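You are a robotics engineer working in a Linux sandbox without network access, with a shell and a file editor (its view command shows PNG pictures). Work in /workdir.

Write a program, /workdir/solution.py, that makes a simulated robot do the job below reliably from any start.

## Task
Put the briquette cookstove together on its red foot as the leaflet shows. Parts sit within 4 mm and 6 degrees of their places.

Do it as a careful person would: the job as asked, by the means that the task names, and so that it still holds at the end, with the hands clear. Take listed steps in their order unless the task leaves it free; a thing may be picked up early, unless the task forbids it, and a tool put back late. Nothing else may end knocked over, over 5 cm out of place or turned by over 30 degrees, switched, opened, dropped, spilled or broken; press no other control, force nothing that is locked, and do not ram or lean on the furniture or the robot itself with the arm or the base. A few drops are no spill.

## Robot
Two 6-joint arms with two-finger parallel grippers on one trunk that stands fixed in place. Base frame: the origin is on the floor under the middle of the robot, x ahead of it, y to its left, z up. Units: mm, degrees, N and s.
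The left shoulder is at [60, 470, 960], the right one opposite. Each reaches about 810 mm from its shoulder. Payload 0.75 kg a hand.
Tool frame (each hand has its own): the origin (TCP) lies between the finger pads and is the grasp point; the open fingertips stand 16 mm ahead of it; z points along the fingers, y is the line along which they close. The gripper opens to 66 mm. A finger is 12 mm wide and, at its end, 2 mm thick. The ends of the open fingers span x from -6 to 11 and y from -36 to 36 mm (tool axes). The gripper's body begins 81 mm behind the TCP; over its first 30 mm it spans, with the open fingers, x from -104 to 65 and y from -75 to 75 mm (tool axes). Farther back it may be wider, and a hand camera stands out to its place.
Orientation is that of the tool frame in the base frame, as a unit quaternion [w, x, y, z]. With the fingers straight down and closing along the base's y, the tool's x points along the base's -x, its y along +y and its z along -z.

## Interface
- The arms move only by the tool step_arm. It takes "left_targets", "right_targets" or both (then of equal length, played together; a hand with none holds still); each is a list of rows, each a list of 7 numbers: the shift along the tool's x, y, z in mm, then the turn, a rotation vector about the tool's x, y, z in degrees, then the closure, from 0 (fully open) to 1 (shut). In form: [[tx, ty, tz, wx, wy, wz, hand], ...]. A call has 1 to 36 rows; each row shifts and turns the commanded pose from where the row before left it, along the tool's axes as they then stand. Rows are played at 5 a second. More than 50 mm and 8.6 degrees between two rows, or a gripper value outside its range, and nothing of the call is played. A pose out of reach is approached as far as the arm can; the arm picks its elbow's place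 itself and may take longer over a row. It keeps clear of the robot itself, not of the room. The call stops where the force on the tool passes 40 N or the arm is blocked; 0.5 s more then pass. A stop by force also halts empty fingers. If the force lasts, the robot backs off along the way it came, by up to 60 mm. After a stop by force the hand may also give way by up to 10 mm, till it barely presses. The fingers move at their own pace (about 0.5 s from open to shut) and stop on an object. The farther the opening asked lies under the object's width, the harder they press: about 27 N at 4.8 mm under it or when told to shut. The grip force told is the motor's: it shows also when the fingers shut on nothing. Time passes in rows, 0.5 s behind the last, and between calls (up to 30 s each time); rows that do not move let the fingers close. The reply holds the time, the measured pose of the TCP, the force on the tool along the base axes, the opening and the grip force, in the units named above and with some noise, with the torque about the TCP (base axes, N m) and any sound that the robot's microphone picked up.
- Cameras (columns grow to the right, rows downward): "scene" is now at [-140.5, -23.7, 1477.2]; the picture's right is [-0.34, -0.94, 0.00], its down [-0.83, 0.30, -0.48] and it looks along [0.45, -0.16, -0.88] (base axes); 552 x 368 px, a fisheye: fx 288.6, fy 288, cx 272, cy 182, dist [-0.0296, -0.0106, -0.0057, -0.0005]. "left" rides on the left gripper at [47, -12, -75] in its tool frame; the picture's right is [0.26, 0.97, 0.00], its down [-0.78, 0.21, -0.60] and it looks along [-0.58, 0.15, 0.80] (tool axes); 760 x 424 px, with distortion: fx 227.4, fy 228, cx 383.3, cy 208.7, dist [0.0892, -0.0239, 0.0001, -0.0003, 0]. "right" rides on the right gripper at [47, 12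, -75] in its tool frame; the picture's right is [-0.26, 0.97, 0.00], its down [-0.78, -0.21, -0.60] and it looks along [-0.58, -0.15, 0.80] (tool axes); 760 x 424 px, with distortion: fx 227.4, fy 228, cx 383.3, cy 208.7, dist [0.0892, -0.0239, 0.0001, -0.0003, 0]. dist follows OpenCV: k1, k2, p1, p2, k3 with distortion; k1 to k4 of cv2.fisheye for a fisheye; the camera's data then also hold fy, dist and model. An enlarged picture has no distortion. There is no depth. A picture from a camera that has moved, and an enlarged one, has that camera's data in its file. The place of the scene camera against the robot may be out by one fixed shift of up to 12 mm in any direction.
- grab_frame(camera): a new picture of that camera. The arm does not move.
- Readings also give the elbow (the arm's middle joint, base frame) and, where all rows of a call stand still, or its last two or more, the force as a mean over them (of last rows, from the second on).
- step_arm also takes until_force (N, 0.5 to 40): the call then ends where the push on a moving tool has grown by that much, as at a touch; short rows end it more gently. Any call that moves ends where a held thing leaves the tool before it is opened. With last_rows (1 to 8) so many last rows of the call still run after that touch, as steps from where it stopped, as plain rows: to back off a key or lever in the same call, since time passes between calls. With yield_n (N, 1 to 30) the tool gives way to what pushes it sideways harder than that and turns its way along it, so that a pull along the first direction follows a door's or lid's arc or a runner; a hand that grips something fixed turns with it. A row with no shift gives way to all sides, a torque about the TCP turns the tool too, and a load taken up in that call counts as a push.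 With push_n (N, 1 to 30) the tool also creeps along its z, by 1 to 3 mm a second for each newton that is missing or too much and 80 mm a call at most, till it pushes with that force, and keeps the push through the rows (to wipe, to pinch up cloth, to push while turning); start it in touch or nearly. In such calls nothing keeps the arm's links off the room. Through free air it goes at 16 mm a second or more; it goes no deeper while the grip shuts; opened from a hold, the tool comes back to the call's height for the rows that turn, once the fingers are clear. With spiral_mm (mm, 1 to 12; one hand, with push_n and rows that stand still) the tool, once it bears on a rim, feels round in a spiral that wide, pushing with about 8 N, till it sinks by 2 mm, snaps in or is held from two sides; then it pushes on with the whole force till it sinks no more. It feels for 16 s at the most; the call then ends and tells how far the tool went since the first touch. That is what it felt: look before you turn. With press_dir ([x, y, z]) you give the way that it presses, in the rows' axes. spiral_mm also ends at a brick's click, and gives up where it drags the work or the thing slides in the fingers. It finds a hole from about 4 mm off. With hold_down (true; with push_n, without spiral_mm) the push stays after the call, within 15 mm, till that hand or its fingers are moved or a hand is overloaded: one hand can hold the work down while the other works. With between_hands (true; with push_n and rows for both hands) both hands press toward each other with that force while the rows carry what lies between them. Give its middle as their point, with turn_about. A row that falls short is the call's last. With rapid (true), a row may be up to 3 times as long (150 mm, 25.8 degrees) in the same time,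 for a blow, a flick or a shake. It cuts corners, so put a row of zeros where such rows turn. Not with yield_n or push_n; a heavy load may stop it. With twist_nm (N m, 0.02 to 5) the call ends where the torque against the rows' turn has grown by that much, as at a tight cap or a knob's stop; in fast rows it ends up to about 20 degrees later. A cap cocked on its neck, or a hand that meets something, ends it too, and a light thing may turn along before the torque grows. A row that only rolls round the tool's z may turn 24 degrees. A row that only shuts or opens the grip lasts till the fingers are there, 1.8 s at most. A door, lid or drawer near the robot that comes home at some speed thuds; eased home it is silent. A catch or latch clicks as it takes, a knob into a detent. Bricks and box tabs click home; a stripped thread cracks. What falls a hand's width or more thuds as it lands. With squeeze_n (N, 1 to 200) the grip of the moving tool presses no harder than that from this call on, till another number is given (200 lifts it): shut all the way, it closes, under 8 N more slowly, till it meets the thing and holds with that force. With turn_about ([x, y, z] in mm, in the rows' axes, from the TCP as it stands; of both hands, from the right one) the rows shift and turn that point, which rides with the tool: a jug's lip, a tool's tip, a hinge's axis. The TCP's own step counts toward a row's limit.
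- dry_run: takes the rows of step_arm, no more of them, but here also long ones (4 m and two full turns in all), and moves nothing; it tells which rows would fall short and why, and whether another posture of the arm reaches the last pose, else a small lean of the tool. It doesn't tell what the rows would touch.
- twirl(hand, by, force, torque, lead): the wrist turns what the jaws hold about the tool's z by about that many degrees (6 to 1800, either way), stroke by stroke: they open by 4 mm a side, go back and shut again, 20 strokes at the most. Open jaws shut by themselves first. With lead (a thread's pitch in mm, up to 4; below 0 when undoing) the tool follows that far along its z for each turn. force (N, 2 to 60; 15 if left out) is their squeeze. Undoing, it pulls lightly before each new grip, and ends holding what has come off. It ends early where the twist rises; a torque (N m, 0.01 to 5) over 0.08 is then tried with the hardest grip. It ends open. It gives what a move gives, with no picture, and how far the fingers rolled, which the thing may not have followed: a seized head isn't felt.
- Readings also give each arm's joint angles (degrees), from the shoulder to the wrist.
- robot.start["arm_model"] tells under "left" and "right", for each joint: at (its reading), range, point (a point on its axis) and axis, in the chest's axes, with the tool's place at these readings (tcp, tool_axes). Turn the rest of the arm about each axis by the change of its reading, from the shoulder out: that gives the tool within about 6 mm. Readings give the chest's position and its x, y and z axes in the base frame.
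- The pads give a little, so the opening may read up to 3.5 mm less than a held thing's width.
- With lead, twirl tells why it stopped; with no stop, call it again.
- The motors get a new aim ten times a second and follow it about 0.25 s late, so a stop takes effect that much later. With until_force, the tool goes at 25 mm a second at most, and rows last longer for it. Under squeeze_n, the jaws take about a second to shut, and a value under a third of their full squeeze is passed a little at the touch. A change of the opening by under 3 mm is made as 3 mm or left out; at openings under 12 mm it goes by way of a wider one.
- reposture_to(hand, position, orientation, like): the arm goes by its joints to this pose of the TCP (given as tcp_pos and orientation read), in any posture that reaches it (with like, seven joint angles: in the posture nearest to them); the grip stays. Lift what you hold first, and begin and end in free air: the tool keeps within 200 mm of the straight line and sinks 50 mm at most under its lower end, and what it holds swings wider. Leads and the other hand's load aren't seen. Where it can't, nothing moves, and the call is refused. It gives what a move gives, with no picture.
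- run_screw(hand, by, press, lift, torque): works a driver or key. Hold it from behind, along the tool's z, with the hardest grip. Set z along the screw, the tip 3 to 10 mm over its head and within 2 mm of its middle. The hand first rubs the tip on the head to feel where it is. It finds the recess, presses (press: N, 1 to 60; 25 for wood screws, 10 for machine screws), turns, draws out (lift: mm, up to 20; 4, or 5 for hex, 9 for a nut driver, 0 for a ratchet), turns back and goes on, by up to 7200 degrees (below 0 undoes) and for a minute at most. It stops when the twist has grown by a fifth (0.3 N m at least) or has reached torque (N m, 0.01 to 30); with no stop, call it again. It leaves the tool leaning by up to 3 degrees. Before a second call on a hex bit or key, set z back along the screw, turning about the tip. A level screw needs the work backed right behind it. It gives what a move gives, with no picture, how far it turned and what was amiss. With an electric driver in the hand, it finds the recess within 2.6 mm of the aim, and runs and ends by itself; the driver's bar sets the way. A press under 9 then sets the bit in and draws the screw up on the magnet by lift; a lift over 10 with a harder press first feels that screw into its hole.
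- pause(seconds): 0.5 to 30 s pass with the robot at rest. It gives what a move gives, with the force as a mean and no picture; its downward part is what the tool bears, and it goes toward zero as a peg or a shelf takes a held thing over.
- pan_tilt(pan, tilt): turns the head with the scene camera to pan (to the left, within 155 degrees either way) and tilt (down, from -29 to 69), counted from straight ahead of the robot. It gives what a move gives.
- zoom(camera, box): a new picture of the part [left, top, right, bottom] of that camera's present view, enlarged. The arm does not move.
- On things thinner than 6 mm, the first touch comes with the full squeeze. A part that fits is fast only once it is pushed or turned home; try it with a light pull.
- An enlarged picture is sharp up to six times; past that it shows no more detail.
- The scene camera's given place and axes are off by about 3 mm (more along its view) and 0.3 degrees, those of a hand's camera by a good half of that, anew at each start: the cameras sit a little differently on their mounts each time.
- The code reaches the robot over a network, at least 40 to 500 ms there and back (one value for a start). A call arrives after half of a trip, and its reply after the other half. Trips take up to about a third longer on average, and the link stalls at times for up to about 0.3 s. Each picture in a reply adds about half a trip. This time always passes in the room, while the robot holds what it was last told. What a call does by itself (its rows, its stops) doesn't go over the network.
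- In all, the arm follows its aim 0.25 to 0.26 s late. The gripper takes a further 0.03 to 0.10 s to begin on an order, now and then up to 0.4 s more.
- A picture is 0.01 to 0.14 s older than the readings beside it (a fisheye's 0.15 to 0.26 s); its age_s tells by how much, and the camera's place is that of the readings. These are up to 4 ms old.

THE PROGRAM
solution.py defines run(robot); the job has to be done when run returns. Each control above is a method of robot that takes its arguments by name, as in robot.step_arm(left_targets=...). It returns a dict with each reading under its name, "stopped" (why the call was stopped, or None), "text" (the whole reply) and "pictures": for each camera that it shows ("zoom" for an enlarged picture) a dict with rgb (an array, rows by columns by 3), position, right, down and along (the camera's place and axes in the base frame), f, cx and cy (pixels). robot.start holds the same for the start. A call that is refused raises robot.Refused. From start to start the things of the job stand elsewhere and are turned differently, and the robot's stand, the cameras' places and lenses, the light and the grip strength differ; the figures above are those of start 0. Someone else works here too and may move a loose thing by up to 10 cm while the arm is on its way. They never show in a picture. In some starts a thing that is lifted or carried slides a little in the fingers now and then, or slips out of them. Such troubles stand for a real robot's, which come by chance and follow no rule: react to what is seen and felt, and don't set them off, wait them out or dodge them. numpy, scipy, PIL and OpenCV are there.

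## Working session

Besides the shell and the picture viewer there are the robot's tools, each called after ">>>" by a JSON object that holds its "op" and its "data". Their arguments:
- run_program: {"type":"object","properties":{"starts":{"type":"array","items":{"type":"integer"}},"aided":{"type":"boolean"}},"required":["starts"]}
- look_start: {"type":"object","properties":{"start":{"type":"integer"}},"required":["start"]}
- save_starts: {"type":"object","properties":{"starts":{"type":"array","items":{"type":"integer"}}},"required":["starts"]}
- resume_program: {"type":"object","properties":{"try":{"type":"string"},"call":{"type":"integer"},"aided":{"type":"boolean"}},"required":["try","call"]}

Start 0 reads:
clock: 0.0
left_tcp_pos: [350.1, 229.2, 1052.8]
left_orientation: [-0.003, 0.0, 1.0, 0.003]
left_wrist_force: [-0.1, -1.0, 0.0]
left_moment: [-0.02, 0.0, -0.02]
left_opening: 66.0
left_gripper_force: 0.0
left_joint angles: [39.7, 3.7, 0.0, 86.8, 0.0, 90.0, 39.6]
left_elbow: [120.9, 420.0, 1255.0]
right_tcp_pos: [278.4, -80.8, 1062.3]
right_orientation: [-0.004, -0.001, 1.0, -0.005]
right_wrist_force: [1.1, -0.6, 0.1]
right_moment: [-0.02, 0.02, -0.01]
right_opening: 66.0
right_gripper_force: 0.0
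right_joint angles: [60.7, 18.3, 0.0, 64.8, 0.1, 97.7, 60.6]
right_elbow: [133.9, -337.9, 1226.0]
chest position: [0.0, 0.1, 960.0]
chest axes: [[1.0, 0.0, 0.0], [0.0, 1.0, 0.0], [0.0, 0.0, 1.0]]
head pan, tilt: [-19.7, 61.5]
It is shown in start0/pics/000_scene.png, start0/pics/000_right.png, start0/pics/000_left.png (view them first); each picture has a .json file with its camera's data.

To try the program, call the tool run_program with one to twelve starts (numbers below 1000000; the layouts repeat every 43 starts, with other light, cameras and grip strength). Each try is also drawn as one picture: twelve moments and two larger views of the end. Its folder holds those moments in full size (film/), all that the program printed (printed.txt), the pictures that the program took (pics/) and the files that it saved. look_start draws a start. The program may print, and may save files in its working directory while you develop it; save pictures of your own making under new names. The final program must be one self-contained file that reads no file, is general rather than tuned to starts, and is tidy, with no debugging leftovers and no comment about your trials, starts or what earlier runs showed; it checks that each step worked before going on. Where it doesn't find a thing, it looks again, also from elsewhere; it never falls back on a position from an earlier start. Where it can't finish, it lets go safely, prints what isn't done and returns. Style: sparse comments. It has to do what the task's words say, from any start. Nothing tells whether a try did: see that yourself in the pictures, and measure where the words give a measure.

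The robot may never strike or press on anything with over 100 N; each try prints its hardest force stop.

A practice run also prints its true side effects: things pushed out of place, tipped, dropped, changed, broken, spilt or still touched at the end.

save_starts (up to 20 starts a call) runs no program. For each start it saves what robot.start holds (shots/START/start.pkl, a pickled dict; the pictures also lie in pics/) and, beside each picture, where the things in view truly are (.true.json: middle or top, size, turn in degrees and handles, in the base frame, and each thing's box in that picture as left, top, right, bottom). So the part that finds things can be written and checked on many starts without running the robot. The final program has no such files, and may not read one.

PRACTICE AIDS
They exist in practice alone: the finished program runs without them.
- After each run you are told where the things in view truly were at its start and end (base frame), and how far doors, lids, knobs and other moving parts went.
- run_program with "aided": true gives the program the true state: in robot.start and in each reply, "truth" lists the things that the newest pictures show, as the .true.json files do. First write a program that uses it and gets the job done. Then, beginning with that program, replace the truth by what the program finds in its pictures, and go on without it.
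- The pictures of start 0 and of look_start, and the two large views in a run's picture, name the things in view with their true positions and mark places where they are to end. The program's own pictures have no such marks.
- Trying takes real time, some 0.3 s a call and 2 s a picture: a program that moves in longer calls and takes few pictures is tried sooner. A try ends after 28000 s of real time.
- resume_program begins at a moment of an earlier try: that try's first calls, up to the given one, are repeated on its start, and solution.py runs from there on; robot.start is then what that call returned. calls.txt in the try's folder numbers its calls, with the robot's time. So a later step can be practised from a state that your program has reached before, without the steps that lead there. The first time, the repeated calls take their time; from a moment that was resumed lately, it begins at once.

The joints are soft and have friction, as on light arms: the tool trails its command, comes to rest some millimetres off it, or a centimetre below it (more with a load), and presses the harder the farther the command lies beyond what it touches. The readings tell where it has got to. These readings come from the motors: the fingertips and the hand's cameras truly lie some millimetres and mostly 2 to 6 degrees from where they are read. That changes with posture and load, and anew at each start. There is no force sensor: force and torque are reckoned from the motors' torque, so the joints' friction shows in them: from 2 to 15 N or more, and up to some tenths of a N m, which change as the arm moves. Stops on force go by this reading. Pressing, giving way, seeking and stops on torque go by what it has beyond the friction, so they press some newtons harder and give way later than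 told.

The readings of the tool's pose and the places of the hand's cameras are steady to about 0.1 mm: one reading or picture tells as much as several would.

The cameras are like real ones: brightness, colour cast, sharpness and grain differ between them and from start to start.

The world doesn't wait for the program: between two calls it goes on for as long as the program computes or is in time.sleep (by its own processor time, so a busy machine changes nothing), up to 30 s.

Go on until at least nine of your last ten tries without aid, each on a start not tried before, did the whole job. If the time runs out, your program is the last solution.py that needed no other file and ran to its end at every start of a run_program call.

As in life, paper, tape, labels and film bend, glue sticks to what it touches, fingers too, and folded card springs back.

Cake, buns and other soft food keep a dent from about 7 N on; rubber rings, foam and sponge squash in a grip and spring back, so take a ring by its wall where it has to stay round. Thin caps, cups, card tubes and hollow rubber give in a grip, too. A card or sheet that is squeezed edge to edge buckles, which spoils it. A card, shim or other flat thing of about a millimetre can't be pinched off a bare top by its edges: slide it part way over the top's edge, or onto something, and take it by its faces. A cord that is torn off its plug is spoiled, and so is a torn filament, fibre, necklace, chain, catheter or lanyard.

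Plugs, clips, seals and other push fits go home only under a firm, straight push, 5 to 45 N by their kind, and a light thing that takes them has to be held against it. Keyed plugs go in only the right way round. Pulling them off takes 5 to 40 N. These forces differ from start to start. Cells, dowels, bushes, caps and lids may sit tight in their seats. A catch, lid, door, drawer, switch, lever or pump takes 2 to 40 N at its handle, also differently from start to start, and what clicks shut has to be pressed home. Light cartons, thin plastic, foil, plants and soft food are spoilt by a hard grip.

```bash
cd /workdir; ls -laR . | head -50; cat start0/pics/*.json; nproc; free -g; python3 -c "import cv2, scipy, numpy; print(cv2.__version__, scipy.__version__, numpy.__version__)"
```

```text
.:
total 16
drwxr-xr-x  4 agent agent 4096 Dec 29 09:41 .
drwxr-xr-x 22 root  root  4096 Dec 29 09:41 ..
drwxr-xr-x  2 agent agent 4096 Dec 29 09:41 pics
drwxr-xr-x  3 agent agent 4096 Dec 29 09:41 start0

./pics:
total 8
drwxr-xr-x 2 agent agent 4096 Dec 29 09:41 .
drwxr-xr-x 4 agent agent 4096 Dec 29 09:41 ..

./start0:
total 12
drwxr-xr-x 3 agent agent 4096 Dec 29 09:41 .
drwxr-xr-x 4 agent agent 4096 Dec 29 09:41 ..
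drwxr-xr-x 2 agent agent 4096 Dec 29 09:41 pics

./start0/pics:
total 1168
drwxr-xr-x 2 agent agent   4096 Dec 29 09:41 .
drwxr-xr-x 3 agent agent   4096 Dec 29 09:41 ..
-rw-r--r-- 1 agent agent    273 Jan  1  1970 000_left.json
-rw-r--r-- 1 agent agent 409861 Jan  1  1970 000_left.png
-rw-r--r-- 1 agent agent    276 Jan  1  1970 000_right.json
-rw-r--r-- 1 agent agent 459608 Jan  1  1970 000_right.png
-rw-r--r-- 1 agent agent    276 Jan  1  1970 000_scene.json
-rw-r--r-- 1 agent agent 295229 Jan  1  1970 000_scene.png
{"position": [302.4, 215.8, 1127.6], "right": [-0.2553, 0.9668, 0.0084], "down": [0.78, 0.2009, 0.5926], "along": [0.5712, 0.1578, -0.8055], "f": 227.4, "cx": 383.3, "cy": 208.7, "fy": 228.0, "dist": [0.0892, -0.0239, 0.0001, -0.0003, 0], "model": "radial", "age_s": 0.099}{"position": [232.6, -66.7, 1137.1], "right": [0.2547, 0.967, -0.0117], "down": [0.7798, -0.1982, 0.5938], "along": [0.5719, -0.1604, -0.8046], "f": 227.4, "cx": 383.3, "cy": 208.7, "fy": 228.0, "dist": [0.0892, -0.0239, 0.0001, -0.0003, 0], "model": "radial", "age_s": 0.088}{"position": [-140.5, -23.7, 1477.2], "right": [-0.3364, -0.9417, 0.0], "down": [-0.828, 0.2957, -0.4764], "along": [0.4487, -0.1603, -0.8792], "f": 288.6, "cx": 272.0, "cy": 182.0, "fy": 288.0, "dist": [-0.0296, -0.0106, -0.0057, -0.0005], "model": "fisheye", "age_s": 0.176}2
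               total        used        free      shared  buff/cache   available
Mem:               3           0           3           0           0           3
Swap:              0           0           0
4.12.0 1.16.1 2.3.5
```

View /workdir/start0/pics/000_scene.png

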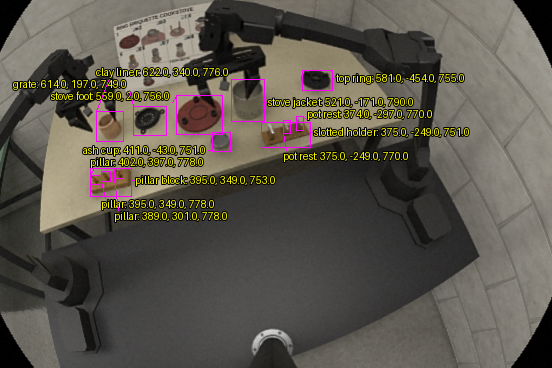

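View /workdir/start0/pics/000_right.png

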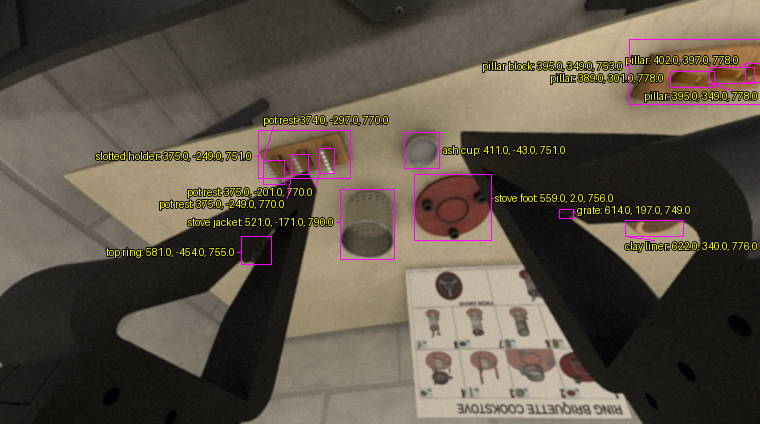

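View /workdir/start0/pics/000_left.png

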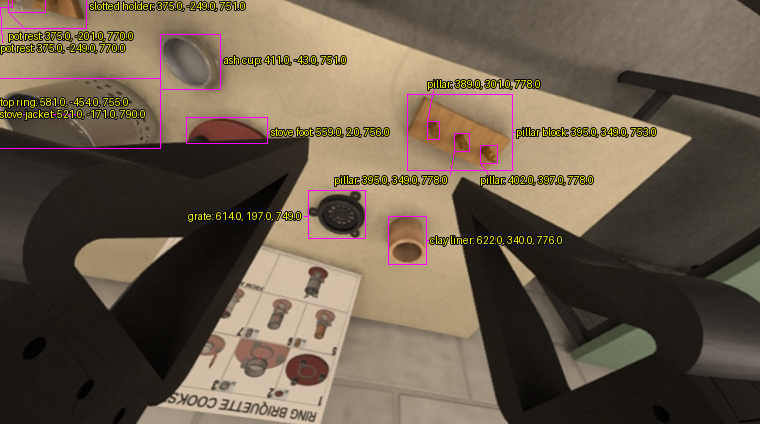

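>>> {"op": "save_starts", "data": {"starts": [0,1,2,3,4,5,6,7,8,9,10,11,12,13,14,15,16,17,18,19]}}

```text
shots/0: start.pkl, pics/000_scene.true.json, pics/000_right.true.json, pics/000_left.true.json
shots/1: start.pkl, pics/000_scene.true.json, pics/000_right.true.json, pics/000_left.true.json
shots/2: start.pkl, pics/000_scene.true.json, pics/000_right.true.json, pics/000_left.true.json
shots/3: start.pkl, pics/000_scene.true.json, pics/000_right.true.json, pics/000_left.true.json
shots/4: start.pkl, pics/000_scene.true.json, pics/000_right.true.json, pics/000_left.true.json
shots/5: start.pkl, pics/000_scene.true.json, pics/000_right.true.json, pics/000_left.true.json
shots/6: start.pkl, pics/000_scene.true.json, pics/000_right.true.json, pics/000_left.true.json
shots/7: start.pkl, pics/000_scene.true.json, pics/000_right.true.json, pics/000_left.true.json
shots/8: start.pkl, pics/000_scene.true.json, pics/000_right.true.json, pics/000_left.true.json
shots/9: start.pkl, pics/000_scene.true.json, pics/000_right.true.json, pics/000_left.true.json
shots/10: start.pkl, pics/000_scene.true.json, pics/000_right.true.json, pics/000_left.true.json
shots/11: start.pkl, pics/000_scene.true.json, pics/000_right.true.json, pics/000_left.true.json
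shots/12: start.pkl, pics/000_scene.true.json, pics/000_right.true.json, pics/000_left.true.json
shots/13: start.pkl, pics/000_scene.true.json, pics/000_right.true.json, pics/000_left.true.json
shots/14: start.pkl, pics/000_scene.true.json, pics/000_right.true.json, pics/000_left.true.json
shots/15: start.pkl, pics/000_scene.true.json, pics/000_right.true.json, pics/000_left.true.json
shots/16: start.pkl, pics/000_scene.true.json, pics/000_right.true.json, pics/000_left.true.json
shots/17: start.pkl, pics/000_scene.true.json, pics/000_right.true.json, pics/000_left.true.json
shots/18: start.pkl, pics/000_scene.true.json, pics/000_right.true.json, pics/000_left.true.json
shots/19: start.pkl, pics/000_scene.true.json, pics/000_right.true.json, pics/000_left.true.json
```

```bash
cd /workdir; ls shots/0 shots/0/pics; cat shots/0/pics/000_scene.true.json; echo; python3 -c "
import pickle
s=pickle.load(open('shots/0/start.pkl','rb'))
for k,v in s.items():
    if k=='pictures':
        for c,p in v.items():
            print(c,{a:(b if a!='rgb' else b.shape) for a,b in p.items()})
    else: print(k,repr(v))
"
```

```text
shots/0:
pics
start.pkl

shots/0/pics:
000_left.json
000_left.png
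000_left.true.json
000_right.json
000_right.png
000_right.true.json
000_scene.json
000_scene.png
000_scene.true.json
{"time_s": 0.0, "things": [{"name": "stove foot", "centre": [559.0, 2.0, 756.0], "size": [160.0, 160.0, 32.0], "yaw": -93.0, "tilt": 0, "foot_top_z": [740.0, 772.0], "box": [176, 95, 222, 134]}, {"name": "ash cup", "centre": [411.0, -43.0, 751.0], "size": [58.0, 58.0, 22.0], "yaw": -24.0, "tilt": 0, "foot_top_z": [740.0, 762.0], "box": [212, 132, 230, 151]}, {"name": "pillar", "centre": [402.0, 397.0, 778.0], "size": [12.0, 12.0, 64.0], "yaw": -97.0, "tilt": 0, "foot_top_z": [746.0, 810.0], "box": [90, 175, 99, 184]}, {"name": "pillar", "centre": [395.0, 349.0, 778.0], "size": [12.0, 12.0, 64.0], "yaw": -97.0, "tilt": 0, "foot_top_z": [746.0, 810.0], "box": [101, 171, 110, 181]}, {"name": "pillar", "centre": [389.0, 301.0, 778.0], "size": [12.0, 12.0, 64.0], "yaw": -97.0, "tilt": 0, "foot_top_z": [746.0, 810.0], "box": [114, 168, 123, 178]}, {"name": "grate", "centre": [614.0, 197.0, 749.0], "size": [127.0, 124.0, 18.0], "yaw": 70.0, "tilt": 0, "foot_top_z": [740.0, 758.0], "box": [133, 106, 166, 135]}, {"name": "clay liner", "centre": [622.0, 340.0, 776.0], "size": [74.0, 74.0, 72.0], "yaw": -174.0, "tilt": 0, "foot_top_z": [740.0, 812.0], "box": [96, 111, 123, 141]}, {"name": "stove jacket", "centre": [521.0, -171.0, 790.0], "size": [100.0, 100.0, 100.0], "yaw": -87.0, "tilt": 0, "foot_top_z": [740.0, 840.0], "box": [231, 79, 264, 121]}, {"name": "top ring", "centre": [581.0, -454.0, 755.0], "size": [112.0, 112.0, 31.0], "yaw": -176.0, "tilt": 0, "foot_top_z": [740.0, 771.0], "box": [302, 70, 332, 90]}, {"name": "pot rest", "centre": [375.0, -201.0, 770.0], "size": [6.0, 42.0, 40.0], "yaw": -90.0, "tilt": 0, "foot_top_z": [750.0, 790.0]}, {"name": "pot rest",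 "centre": [375.0, -249.0, 770.0], "size": [6.0, 42.0, 40.0], "yaw": -90.0, "tilt": 0, "foot_top_z": [750.0, 790.0], "box": [283, 120, 290, 133]}, {"name": "pot rest", "centre": [374.0, -297.0, 770.0], "size": [6.0, 42.0, 40.0], "yaw": -90.0, "tilt": 0, "foot_top_z": [750.0, 790.0], "box": [296, 116, 303, 130]}, {"name": "pillar block", "centre": [395.0, 349.0, 753.0], "size": [150.0, 55.0, 26.0], "yaw": -97.0, "tilt": 0, "foot_top_z": [740.0, 766.0], "box": [90, 168, 131, 196]}, {"name": "slotted holder", "centre": [375.0, -249.0, 751.0], "size": [150.0, 55.0, 22.0], "yaw": -90.0, "tilt": 0, "foot_top_z": [740.0, 762.0], "box": [261, 122, 310, 147]}]}
stopped None
text 'clock: 0.0\nleft_tcp_pos: [350.1, 229.2, 1052.8]\nleft_orientation: [-0.003, 0.0, 1.0, 0.003]\nleft_wrist_force: [-0.1, -1.0, 0.0]\nleft_moment: [-0.02, 0.0, -0.02]\nleft_opening: 66.0\nleft_gripper_force: 0.0\nleft_joint angles: [39.7, 3.7, 0.0, 86.8, 0.0, 90.0, 39.6]\nleft_elbow: [120.9, 420.0, 1255.0]\nright_tcp_pos: [278.4, -80.8, 1062.3]\nright_orientation: [-0.004, -0.001, 1.0, -0.005]\nright_wrist_force: [1.1, -0.6, 0.1]\nright_moment: [-0.02, 0.02, -0.01]\nright_opening: 66.0\nright_gripper_force: 0.0\nright_joint angles: [60.7, 18.3, 0.0, 64.8, 0.1, 97.7, 60.6]\nright_elbow: [133.9, -337.9, 1226.0]\nchest position: [0.0, 0.1, 960.0]\nchest axes: [[1.0, 0.0, 0.0], [0.0, 1.0, 0.0], [0.0, 0.0, 1.0]]\nhead pan, tilt: [-19.7, 61.5]'
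clock 0.0
left_tcp_pos [350.1, 229.2, 1052.8]
left_orientation [-0.003, 0.0, 1.0, 0.003]
left_wrist_force [-0.1, -1.0, 0.0]
left_moment [-0.02, 0.0, -0.02]
left_opening 66.0
left_gripper_force 0.0
left_joint angles [39.7, 3.7, 0.0, 86.8, 0.0, 90.0, 39.6]
left_elbow [120.9, 420.0, 1255.0]
right_tcp_pos [278.4, -80.8, 1062.3]
right_orientation [-0.004, -0.001, 1.0, -0.005]
right_wrist_force [1.1, -0.6, 0.1]
right_moment [-0.02, 0.02, -0.01]
right_opening 66.0
right_gripper_force 0.0
right_joint angles [60.7, 18.3, 0.0, 64.8, 0.1, 97.7, 60.6]
right_elbow [133.9, -337.9, 1226.0]
chest position [0.0, 0.1, 960.0]
chest axes [[1.0, 0.0, 0.0], [0.0, 1.0, 0.0], [0.0, 0.0, 1.0]]
head pan, tilt [-19.7, 61.5]
scene {'position': array([-140.5,  -23.7, 1477.2]), 'right': array([-0.3364, -0.9417,  0.    ]), 'down': array([-0.828 ,  0.2957, -0.4764]), 'along': array([ 0.4487, -0.1603, -0.8792]), 'f': 288.6, 'cx': 272.0, 'cy': 182.0, 'fy': 288.0, 'dist': array([-0.0296, -0.0106, -0.0057, -0.0005]), 'model': 'fisheye', 'age_s': 0.176, 'rgb': (368, 552, 3)}
right {'position': array([ 232.6,  -66.7, 1137.1]), 'right': array([ 0.2547,  0.967 , -0.0117]), 'down': array([ 0.7798, -0.1982,  0.5938]), 'along': array([ 0.5719, -0.1604, -0.8046]), 'f': 227.4, 'cx': 383.3, 'cy': 208.7, 'fy': 228.0, 'dist': array([ 0.0892, -0.0239,  0.0001, -0.0003,  0.    ]), 'model': 'radial', 'age_s': 0.088, 'rgb': (424, 760, 3)}
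left {'position': array([ 302.4,  215.8, 1127.6]), 'right': array([-0.2553,  0.9668,  0.0084]), 'down': array([0.78  , 0.2009, 0.5926]), 'along': array([ 0.5712,  0.1578, -0.8055]), 'f': 227.4, 'cx': 383.3, 'cy': 208.7, 'fy': 228.0, 'dist': array([ 0.0892, -0.0239,  0.0001, -0.0003,  0.    ]), 'model': 'radial', 'age_s': 0.099, 'rgb': (424, 760, 3)}
arm_model {'left': {'at': [39.67, 3.74, 0.0, 86.83, 0.0, 90.0, 39.6], 'range': [[-175.0, 175.0], [-104.0, 70.0], [0.0, 0.0], [2.0, 178.0], [-175.0, 175.0], [-105.0, 126.0], [-175.0, 175.0]], 'point': [[60.0, 470.0, -48.1], [60.0, 470.0, 0.0], [60.0, 470.0, 0.0], [120.8, 419.6, 295.5], [274.7, 291.9, 293.5], [351.7, 228.0, 292.5], [350.9, 228.7, 187.7]], 'axis': [[0.0, 0.0, -1.0], [0.6384, 0.7697, 0.0], [0.0, 0.0, 0.0], [0.6384, 0.7697, 0.0], [-0.7696, 0.6384, 0.0101], [0.6384, 0.7697, 0.0], [0.0078, -0.0065, 0.9999]], 'slides': [False, False, False, False, False, False, False], 'tcp': [350.2, 229.3, 92.7], 'tool_axes': [[-1.0, 0.0005, 0.0071], [0.0005, 1.0, 0.0065], [-0.007, 0.0065, -1.0]]}, 'right': {'at': [60.7, 18.35, 0.0, 64.75, 0.06, 97.65, 60.6], 'range': [[-175.0, 175.0], [-104.0, 70.0], [0.0, 0.0], [2.0, 178.0], [-175.0, 175.0], [-105.0, 126.0], [-175.0, 175.0]], 'point': [[60.0, -470.0, -48.0], [60.0, -470.0, 0.0], [60.0, -470.0, 0.0], [133.9, -338.4, 266.0], [231.0, -165.2, 290.0], [279.6, -78.6, 302.0], [278.9, -79.8, 197.3]], 'axis': [[0.0, 0.0, 1.0], [-0.8721, 0.4894, 0.0], [0.0, 0.0, 0.0], [-0.8721, 0.4894, 0.0], [0.4858, 0.8657, 0.1201], [-0.8721, 0.4893, 0.001], [-0.0073, -0.0109, -0.9999]], 'slides': [False, False, False, False, False, False, False], 'tcp': [278.3, -80.8, 102.3], 'tool_axes': [[-1.0, -0.001, 0.0065], [-0.0011, 0.9999, -0.0109], [-0.0065, -0.0109, -0.9999]]}}
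```

>>> {"op": "save_starts", "data": {"starts": [20,21,22,23,24,25,26,27,28,29]}}

```text
shots/20: start.pkl, pics/000_scene.true.json, pics/000_right.true.json, pics/000_left.true.json
shots/21: start.pkl, pics/000_scene.true.json, pics/000_right.true.json, pics/000_left.true.json
shots/22: start.pkl, pics/000_scene.true.json, pics/000_right.true.json, pics/000_left.true.json
shots/23: start.pkl, pics/000_scene.true.json, pics/000_right.true.json, pics/000_left.true.json
shots/24: start.pkl, pics/000_scene.true.json, pics/000_right.true.json, pics/000_left.true.json
shots/25: start.pkl, pics/000_scene.true.json, pics/000_right.true.json, pics/000_left.true.json
shots/26: start.pkl, pics/000_scene.true.json, pics/000_right.true.json, pics/000_left.true.json
shots/27: start.pkl, pics/000_scene.true.json, pics/000_right.true.json, pics/000_left.true.json
shots/28: start.pkl, pics/000_scene.true.json, pics/000_right.true.json, pics/000_left.true.json
shots/29: start.pkl, pics/000_scene.true.json, pics/000_right.true.json, pics/000_left.true.json
```

```bash
cd /workdir; cat > lay.py <<'E'
import json,pickle,glob,sys
import numpy as np
for s in range(30):
    T={}
    for c in ['scene','left','right']:
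        for t in json.load(open(f'shots/{s}/pics/000_{c}.true.json'))['things']:
            T[(t['name'],tuple(t['centre']))]=t
    st=pickle.load(open(f'shots/{s}/start.pkl','rb'))
    print('---',s,st['head pan, tilt'],st['left_tcp_pos'],st['right_tcp_pos'],st['pictures']['scene']['position'], st['chest position'])
    print('; '.join(f"{t['name']} {[int(x) for x in t['centre']]} {[int(x) for x in t['size']]} y{t['yaw']:.0f}" for t in T.values() if t['name'] not in('pillar','pot rest')))
E
python3 lay.py
```

```text
--- 0 [-19.7, 61.5] [350.1, 229.2, 1052.8] [278.4, -80.8, 1062.3] [-140.5  -23.7 1477.2] [0.0, 0.1, 960.0]
stove foot [559, 2, 756] [160, 160, 32] y-93; ash cup [411, -43, 751] [58, 58, 22] y-24; grate [614, 197, 749] [127, 124, 18] y70; clay liner [622, 340, 776] [74, 74, 72] y-174; stove jacket [521, -171, 790] [100, 100, 100] y-87; top ring [581, -454, 755] [112, 112, 31] y-176; pillar block [395, 349, 753] [150, 55, 26] y-97; slotted holder [375, -249, 751] [150, 55, 22] y-90
--- 1 [12.8, 67.1] [373.2, 254.1, 1021.8] [345.2, -76.7, 974.0] [-145.8   13.8 1470.8] [0.1, -0.2, 960.0]
stove foot [428, -20, 756] [160, 160, 32] y-97; ash cup [632, -67, 751] [58, 58, 22] y-164; grate [513, 180, 749] [127, 124, 18] y-133; clay liner [538, 374, 776] [74, 74, 72] y83; stove jacket [563, -244, 790] [100, 100, 100] y17; top ring [585, -451, 755] [112, 112, 31] y-82; pillar block [370, 246, 753] [150, 55, 26] y-81; slotted holder [342, -290, 751] [150, 55, 22] y-107
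--- 2 [27.4, 57.0] [392.6, 342.7, 1016.5] [282.7, -63.9, 1082.1] [-139.1   35.3 1483.1] [-0.1, -0.1, 960.1]
stove foot [534, -18, 756] [160, 160, 32] y93; ash cup [385, -19, 751] [58, 58, 22] y2; grate [559, 210, 749] [127, 124, 18] y-125; clay liner [411, 478, 776] [74, 74, 72] y-59; stove jacket [547, -185, 790] [100, 100, 100] y-100; top ring [658, -403, 755] [112, 112, 31] y170; pillar block [392, 299, 753] [150, 55, 26] y-66; slotted holder [393, -268, 751] [150, 55, 22] y-76
--- 3 [8.9, 35.2] [336.6, 332.7, 1014.0] [352.1, -34.7, 1006.1] [-110.4   15.1 1516.7] [0.1, 0.1, 960.0]
stove foot [545, 59, 756] [160, 160, 32] y-102; ash cup [289, 39, 751] [58, 58, 22] y130; grate [503, 291, 749] [127, 124, 18] y74; clay liner [506, 435, 776] [74, 74, 72] y-57; stove jacket [472, -160, 790] [100, 100, 100] y71; top ring [493, -437, 755] [112, 112, 31] y171; pillar block [367, 428, 753] [150, 55, 26] y-86; slotted holder [354, -175, 751] [150, 55, 22] y-88
--- 4 [-7.9, 48.5] [345.1, 79.7, 990.9] [355.9, -219.1, 995.1] [-121.5  -11.9 1495.1] [-0.0, 0.1, 960.0]
stove foot [464, -180, 756] [160, 160, 32] y173; ash cup [627, -168, 751] [58, 58, 22] y-47; grate [612, 95, 749] [127, 124, 18] y-140; clay liner [437, -3, 776] [74, 74, 72] y40; stove jacket [664, -298, 790] [100, 100, 100] y-157; top ring [540, -465, 755] [112, 112, 31] y-101; pillar block [405, 238, 753] [150, 55, 26] y-66; slotted holder [401, -412, 751] [150, 55, 22] y-92
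--- 5 [-13.4, 65.8] [261.2, 125.3, 1083.4] [272.7, -100.3, 1060.5] [-144.1  -15.  1472.2] [0.0, -0.1, 960.0]
stove foot [586, -78, 756] [160, 160, 32] y-161; ash cup [428, 93, 751] [58, 58, 22] y93; grate [620, 169, 749] [127, 124, 18] y108; clay liner [621, 348, 776] [74, 74, 72] y-85; stove jacket [413, -57, 790] [100, 100, 100] y3; top ring [653, -398, 755] [112, 112, 31] y76; pillar block [448, 226, 753] [150, 55, 26] y-122; slotted holder [443, -289, 751] [150, 55, 22] y-119
--- 6 [-12.9, 62.6] [415.6, 229.7, 1011.4] [328.1, -132.5, 1014.7] [-139.6  -15.4 1476. ] [-0.1, 0.0, 960.0]
stove foot [523, -128, 756] [160, 160, 32] y-157; ash cup [350, -8, 751] [58, 58, 22] y-96; grate [565, 98, 749] [127, 124, 18] y-84; clay liner [508, 349, 776] [74, 74, 72] y-135; stove jacket [640, -373, 790] [100, 100, 100] y22; top ring [384, -570, 755] [112, 112, 31] y20; pillar block [376, 278, 753] [150, 55, 26] y-104; slotted holder [353, -340, 751] [150, 55, 22] y-108
--- 7 [-21.0, 60.5] [273.4, 96.6, 1067.4] [318.1, -156.0, 1044.5] [-139.7  -25.8 1478.6] [0.0, 0.1, 960.2]
stove foot [378, -29, 756] [160, 160, 32] y-73; ash cup [536, -107, 751] [58, 58, 22] y26; grate [483, 194, 749] [127, 124, 18] y-1; clay liner [646, 247, 776] [74, 74, 72] y-139; stove jacket [467, -283, 790] [100, 100, 100] y71; top ring [493, -464, 755] [112, 112, 31] y-98; pillar block [311, 190, 753] [150, 55, 26] y-69; slotted holder [335, -362, 751] [150, 55, 22] y-100
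--- 8 [19.5, 65.6] [317.8, 157.4, 1060.1] [338.6, -102.9, 1039.1] [-145.8   21.7 1472.5] [-0.1, 0.0, 960.0]
stove foot [414, -121, 756] [160, 160, 32] y-5; ash cup [562, 10, 751] [58, 58, 22] y-134; grate [499, 180, 749] [127, 124, 18] y-5; clay liner [525, 380, 776] [74, 74, 72] y46; stove jacket [587, -176, 790] [100, 100, 100] y-39; top ring [506, -390, 755] [112, 112, 31] y29; pillar block [343, 173, 753] [150, 55, 26] y-118; slotted holder [355, -321, 751] [150, 55, 22] y-105
--- 9 [-17.2, 41.3] [367.8, 198.5, 1011.2] [392.4, -145.2, 953.7] [-118.   -27.6 1506.6] [-0.2, -0.1, 960.2]
stove foot [572, -97, 756] [160, 160, 32] y169; ash cup [322, -265, 751] [58, 58, 22] y15; grate [524, 174, 749] [127, 124, 18] y169; clay liner [516, 365, 776] [74, 74, 72] y112; stove jacket [408, -147, 790] [100, 100, 100] y6; top ring [438, -568, 755] [112, 112, 31] y-124; pillar block [338, 122, 753] [150, 55, 26] y-67; slotted holder [466, -338, 751] [150, 55, 22] y-67; leaflet [811, -68, 873] [420, 193, 265] y-84
--- 10 [-16.4, 38.4] [403.6, 257.8, 991.3] [392.9, -142.3, 953.2] [-115.4  -27.1 1511.3] [-0.0, -0.2, 959.8]
stove foot [439, -50, 756] [160, 160, 32] y-8; ash cup [631, -72, 751] [58, 58, 22] y-24; grate [561, 174, 749] [127, 124, 18] y45; clay liner [627, 339, 776] [74, 74, 72] y84; stove jacket [527, -228, 790] [100, 100, 100] y111; top ring [531, -411, 755] [112, 112, 31] y94; pillar block [377, 272, 753] [150, 55, 26] y-82; slotted holder [393, -274, 751] [150, 55, 22] y-97
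--- 11 [11.7, 61.2] [325.5, 139.7, 1060.2] [336.6, -106.2, 998.4] [-137.4   14.4 1477.6] [-0.1, 0.2, 959.8]
stove foot [512, -74, 756] [160, 160, 32] y-90; ash cup [371, -82, 751] [58, 58, 22] y-126; grate [552, 96, 749] [127, 124, 18] y173; clay liner [589, 253, 776] [74, 74, 72] y-134; stove jacket [600, -300, 790] [100, 100, 100] y180; top ring [447, -578, 755] [112, 112, 31] y-67; pillar block [378, 201, 753] [150, 55, 26] y-62; slotted holder [462, -307, 751] [150, 55, 22] y-122
--- 12 [2.0, 51.6] [329.8, 129.3, 1022.9] [376.7, -181.1, 974.9] [-124.1    2.8 1490.6] [0.1, -0.1, 960.0]
stove foot [568, -68, 756] [160, 160, 32] y109; ash cup [386, -53, 751] [58, 58, 22] y169; grate [542, 165, 749] [127, 124, 18] y-100; clay liner [395, 61, 776] [74, 74, 72] y111; stove jacket [636, -277, 790] [100, 100, 100] y142; top ring [587, -482, 755] [112, 112, 31] y112; slotted holder [432, -319, 751] [150, 55, 22] y-72; pillar block [407, 260, 753] [150, 55, 26] y-92
--- 13 [-20.3, 35.1] [443.2, 290.4, 985.9] [340.7, -97.4, 1004.1] [-115.3  -33.9 1516.7] [-0.0, 0.1, 960.1]
stove foot [533, -20, 756] [160, 160, 32] y84; ash cup [343, -61, 751] [58, 58, 22] y16; grate [530, 151, 749] [127, 124, 18] y-92; clay liner [494, 333, 776] [74, 74, 72] y-8; stove jacket [630, -215, 790] [100, 100, 100] y-179; top ring [678, -411, 755] [112, 112, 31] y170; pillar block [347, 324, 753] [150, 55, 26] y-97; slotted holder [321, -319, 751] [150, 55, 22] y-81
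--- 14 [-6.5, 45.8] [373.5, 188.2, 991.2] [331.2, -126.3, 1054.1] [-118.6  -10.  1499.2] [0.2, -0.0, 960.0]
stove foot [408, -105, 756] [160, 160, 32] y-91; ash cup [595, 243, 751] [58, 58, 22] y-53; grate [565, 81, 749] [127, 124, 18] y32; clay liner [464, 349, 776] [74, 74, 72] y75; stove jacket [584, -221, 790] [100, 100, 100] y88; top ring [430, -557, 755] [112, 112, 31] y169; pillar block [352, 279, 753] [150, 55, 26] y-104; slotted holder [420, -344, 751] [150, 55, 22] y-125
--- 15 [-12.6, 41.2] [421.3, 341.0, 1019.1] [289.7, -3.8, 1011.8] [-116.1  -20.5 1506.5] [0.2, 0.0, 960.0]
stove foot [529, 42, 756] [160, 160, 32] y94; ash cup [406, 226, 751] [58, 58, 22] y71; grate [558, 282, 749] [127, 124, 18] y119; clay liner [516, 437, 776] [74, 74, 72] y157; stove jacket [580, -150, 790] [100, 100, 100] y-92; top ring [659, -332, 755] [112, 112, 31] y78; pillar block [398, 424, 753] [150, 55, 26] y-99; slotted holder [395, -153, 751] [150, 55, 22] y-77
--- 16 [27.5, 40.0] [402.1, 281.4, 1016.4] [352.0, -35.9, 1004.3] [-123.5   43.5 1508.6] [-0.0, -0.0, 960.1]
stove foot [552, 22, 756] [160, 160, 32] y167; ash cup [435, 238, 751] [58, 58, 22] y-67; grate [634, 237, 749] [127, 124, 18] y-86; clay liner [599, 392, 776] [74, 74, 72] y35; stove jacket [636, -196, 790] [100, 100, 100] y113; top ring [726, -405, 755] [112, 112, 31] y1; pillar block [422, 375, 753] [150, 55, 26] y-80; slotted holder [466, -240, 751] [150, 55, 22] y-91
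--- 17 [-25.8, 46.0] [329.8, 129.7, 996.2] [335.7, -111.9, 985.5] [-127.   -38.7 1498.9] [-0.1, 0.0, 960.1]
stove foot [523, -60, 756] [160, 160, 32] y146; ash cup [382, 165, 751] [58, 58, 22] y-44; grate [645, 169, 749] [127, 124, 18] y-93; clay liner [502, 191, 776] [74, 74, 72] y-5; stove jacket [449, -502, 790] [100, 100, 100] y121; top ring [671, -457, 755] [112, 112, 31] y-170; slotted holder [377, -293, 751] [150, 55, 22] y-107; pillar block [383, 305, 753] [150, 55, 26] y-76
--- 18 [-1.1, 52.9] [385.2, 163.2, 981.0] [328.9, -130.8, 1017.5] [-125.5   -1.5 1488.8] [0.1, -0.1, 960.0]
stove foot [645, -75, 756] [160, 160, 32] y81; ash cup [463, -130, 751] [58, 58, 22] y150; grate [656, 171, 749] [127, 124, 18] y-106; clay liner [570, 359, 776] [74, 74, 72] y79; stove jacket [470, 15, 790] [100, 100, 100] y113; top ring [649, -362, 755] [112, 112, 31] y94; pillar block [428, 187, 753] [150, 55, 26] y-88; slotted holder [504, -419, 751] [150, 55, 22] y-103
--- 19 [-13.5, 68.8] [391.9, 263.8, 1046.1] [282.5, -64.7, 1081.0] [-148.4  -14.1 1469. ] [-0.0, 0.1, 960.1]
stove foot [500, 6, 756] [160, 160, 32] y-78; ash cup [352, -43, 751] [58, 58, 22] y-104; grate [529, 202, 749] [127, 124, 18] y69; clay liner [658, 369, 776] [74, 74, 72] y-89; stove jacket [511, -188, 790] [100, 100, 100] y-119; top ring [525, -345, 755] [112, 112, 31] y-156; pillar block [331, 296, 753] [150, 55, 26] y-85; slotted holder [366, -317, 751] [150, 55, 22] y-106
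--- 20 [-1.1, 33.1] [327.2, 135.3, 1055.1] [365.8, -202.8, 1048.3] [-107.9   -2.  1520.2] [0.2, 0.1, 960.3]
stove foot [542, -112, 756] [160, 160, 32] y-76; ash cup [388, -127, 751] [58, 58, 22] y164; grate [429, 79, 749] [127, 124, 18] y-79; clay liner [582, 123, 776] [74, 74, 72] y-4; stove jacket [664, -318, 790] [100, 100, 100] y-157; top ring [700, -485, 755] [112, 112, 31] y74; slotted holder [509, -315, 751] [150, 55, 22] y-76; pillar block [525, 287, 753] [150, 55, 26] y-53
--- 21 [13.0, 55.1] [350.3, 313.2, 1030.6] [353.0, -25.2, 1007.7] [-130.1   17.7 1485.7] [-0.1, -0.2, 960.0]
stove foot [365, 53, 756] [160, 160, 32] y-2; ash cup [505, -27, 751] [58, 58, 22] y-2; grate [576, 171, 749] [127, 124, 18] y-161; clay liner [404, 450, 776] [74, 74, 72] y-177; stove jacket [542, -190, 790] [100, 100, 100] y16; top ring [425, -389, 755] [112, 112, 31] y-175; pillar block [380, 278, 753] [150, 55, 26] y-125; slotted holder [363, -170, 751] [150, 55, 22] y-100
--- 22 [-5.6, 27.1] [339.2, 244.9, 1063.0] [348.6, -56.2, 979.7] [-105.3  -10.  1530.8] [0.1, 0.0, 959.9]
stove foot [560, -48, 756] [160, 160, 32] y129; ash cup [528, 140, 751] [58, 58, 22] y-62; grate [683, 154, 749] [127, 124, 18] y90; clay liner [598, 400, 776] [74, 74, 72] y-161; stove jacket [652, -246, 790] [100, 100, 100] y-21; top ring [600, -435, 755] [112, 112, 31] y-97; pillar block [446, 324, 753] [150, 55, 26] y-115; slotted holder [492, -266, 751] [150, 55, 22] y-57
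--- 23 [-19.1, 67.7] [431.7, 308.8, 1013.0] [341.6, -92.3, 973.6] [-148.5  -20.2 1470.2] [-0.1, -0.1, 960.0]
stove foot [523, -8, 756] [160, 160, 32] y-87; ash cup [361, -26, 751] [58, 58, 22] y-120; grate [568, 190, 749] [127, 124, 18] y31; clay liner [574, 332, 776] [74, 74, 72] y-6; stove jacket [548, -235, 790] [100, 100, 100] y53; top ring [657, -392, 755] [112, 112, 31] y-108; pillar block [413, 269, 753] [150, 55, 26] y-109; slotted holder [361, -279, 751] [150, 55, 22] y-87
--- 24 [11.9, 50.0] [337.4, 108.1, 1018.8] [377.4, -179.6, 1004.9] [-124.1   17.4 1492.9] [-0.0, -0.0, 960.0]
stove foot [521, -164, 756] [160, 160, 32] y-168; ash cup [383, 20, 751] [58, 58, 22] y39; grate [590, 31, 749] [127, 124, 18] y117; clay liner [560, 198, 776] [74, 74, 72] y105; stove jacket [556, -354, 790] [100, 100, 100] y-56; top ring [694, -529, 755] [112, 112, 31] y-126; pillar block [428, 179, 753] [150, 55, 26] y-67; slotted holder [399, -409, 751] [150, 55, 22] y-79
--- 25 [-20.5, 47.1] [335.7, 113.0, 1042.7] [355.0, -222.2, 1072.6] [-124.8  -30.8 1497.3] [0.0, 0.1, 960.0]
stove foot [368, -113, 756] [160, 160, 32] y-170; ash cup [388, 489, 751] [58, 58, 22] y-115; grate [528, 226, 749] [127, 124, 18] y76; clay liner [402, 55, 776] [74, 74, 72] y170; stove jacket [377, -511, 790] [100, 100, 100] y166; top ring [546, -329, 755] [112, 112, 31] y169; slotted holder [340, -308, 751] [150, 55, 22] y-111; pillar block [386, 311, 753] [150, 55, 26] y-99
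--- 26 [13.8, 60.6] [324.6, 141.8, 1056.7] [330.6, -127.2, 993.0] [-137.2   17.1 1478.4] [-0.0, 0.1, 959.9]
stove foot [621, -87, 756] [160, 160, 32] y-14; ash cup [439, 15, 751] [58, 58, 22] y150; grate [678, 135, 749] [127, 124, 18] y-11; clay liner [631, 356, 776] [74, 74, 72] y77; stove jacket [532, -261, 790] [100, 100, 100] y-96; top ring [612, -425, 755] [112, 112, 31] y142; slotted holder [408, -281, 751] [150, 55, 22] y-92; pillar block [473, 201, 753] [150, 55, 26] y-78
--- 27 [2.9, 68.8] [315.8, 159.7, 1082.1] [327.2, -135.3, 1044.5] [-146.8    3.1 1469. ] [0.2, 0.1, 959.9]
stove foot [600, -46, 756] [160, 160, 32] y104; ash cup [445, 458, 751] [58, 58, 22] y-157; grate [605, 186, 749] [127, 124, 18] y-66; clay liner [593, 374, 776] [74, 74, 72] y63; stove jacket [712, -263, 790] [100, 100, 100] y-78; top ring [609, -427, 755] [112, 112, 31] y-105; pillar block [435, 233, 753] [150, 55, 26] y-68; slotted holder [446, -353, 751] [150, 55, 22] y-108
--- 28 [-14.4, 34.3] [314.1, 164.1, 1065.7] [336.7, -109.3, 1015.5] [-111.7  -24.4 1518.1] [-0.2, -0.1, 960.1]
stove foot [445, -46, 756] [160, 160, 32] y-98; ash cup [482, 346, 751] [58, 58, 22] y36; grate [585, 178, 749] [127, 124, 18] y174; clay liner [588, 365, 776] [74, 74, 72] y-26; stove jacket [528, -231, 790] [100, 100, 100] y-114; top ring [490, -384, 755] [112, 112, 31] y160; pillar block [350, 230, 753] [150, 55, 26] y-75; slotted holder [362, -354, 751] [150, 55, 22] y-81
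--- 29 [-15.2, 68.8] [280.4, 74.1, 1050.6] [410.8, -243.2, 1024.5] [-148.8  -15.8 1469. ] [0.0, -0.1, 959.9]
stove foot [468, -101, 756] [160, 160, 32] y100; ash cup [396, -285, 751] [58, 58, 22] y-99; grate [527, 126, 749] [127, 124, 18] y7; clay liner [654, 281, 776] [74, 74, 72] y-34; stove jacket [579, -297, 790] [100, 100, 100] y-69; top ring [581, -484, 755] [112, 112, 31] y-101; pillar block [336, 181, 753] [150, 55, 26] y-70; slotted holder [387, -419, 751] [150, 55, 22] y-73; leaflet [803, -140, 873] [420, 193, 265] y-96
```

```bash
cd /workdir; python3 -c "
import pickle,numpy as np
from PIL import Image
ims=[pickle.load(open(f'shots/{s}/start.pkl','rb'))['pictures']['scene']['rgb'] for s in range(12)]
Image.fromarray(np.vstack([np.hstack(ims[i*3:i*3+3]) for i in range(4)])).save('pics/sheet0.png')
"
```

```text
(no output)
```

View /workdir/pics/sheet0.png

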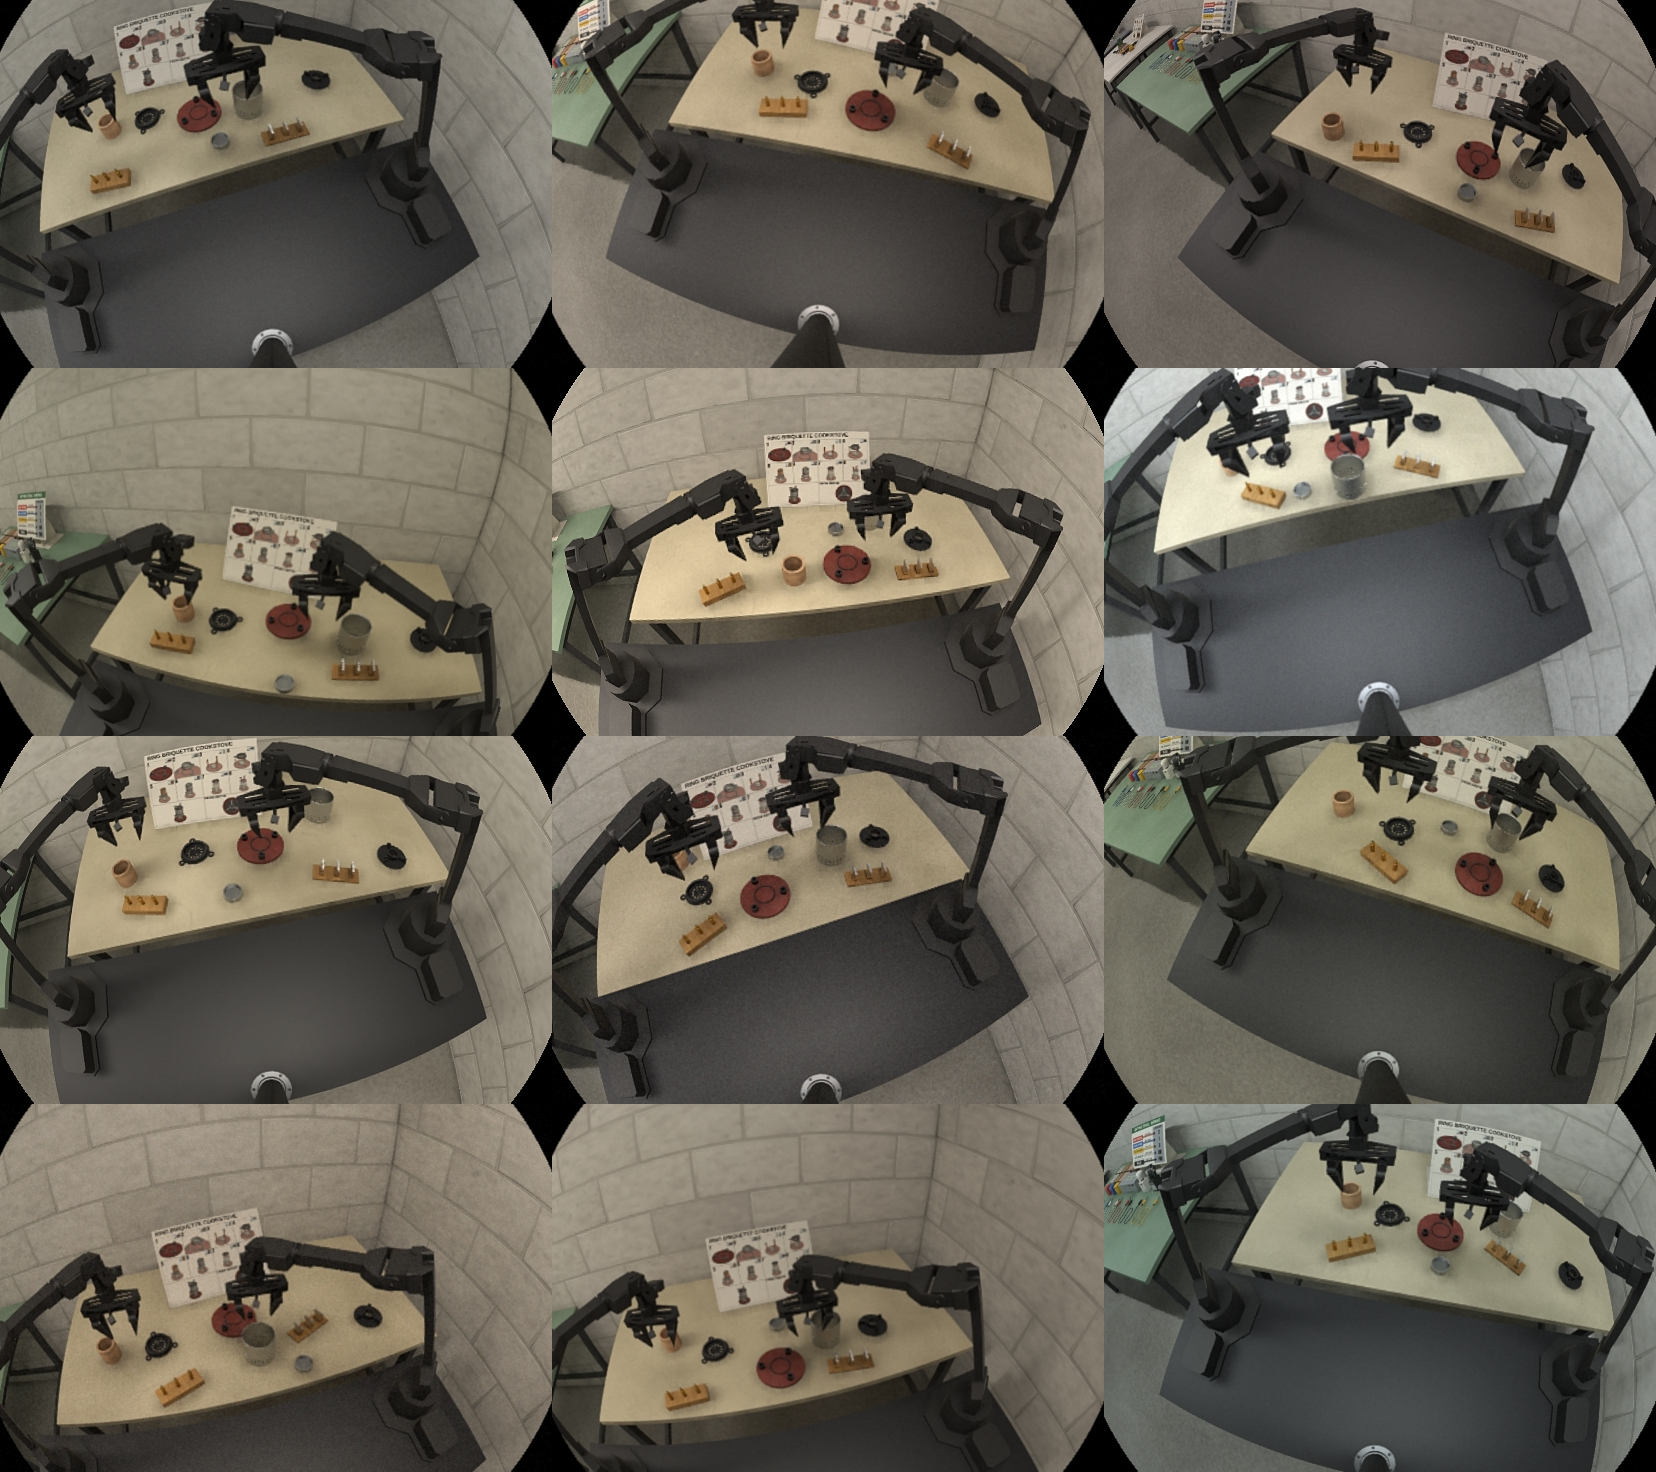

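```bash
cd /workdir; cat > solution.py <<'E'
import numpy as np, pickle
def run(robot):
    r=robot.zoom(camera='scene',box=[205,55,325,145])
    print(r['text']); print({k:(v if k!='rgb' else v.shape) for k,v in r['pictures']['zoom'].items()})
    for box in ([208,60,268,105],[262,60,322,105],[208,98,268,143],[262,98,322,143],[262,170,322,220],[335,155,395,215],[140,190,200,240]):
        r=robot.zoom(camera='scene',box=box)
    print(r.keys())
    r=robot.grab_frame(camera='left')
    print(r['text'], r.keys())
    r=robot.step_arm(left_targets=[[0,0,0,0,0,0,0]])
    print(r['text'], r.keys(), r['pictures'].keys())
    r=robot.pause(seconds=0.5)
    print(r['text'], r.keys(), r['pictures'].keys())
    print([m for m in dir(robot) if not m.startswith('_')])
E
```

```text
(no output)
```

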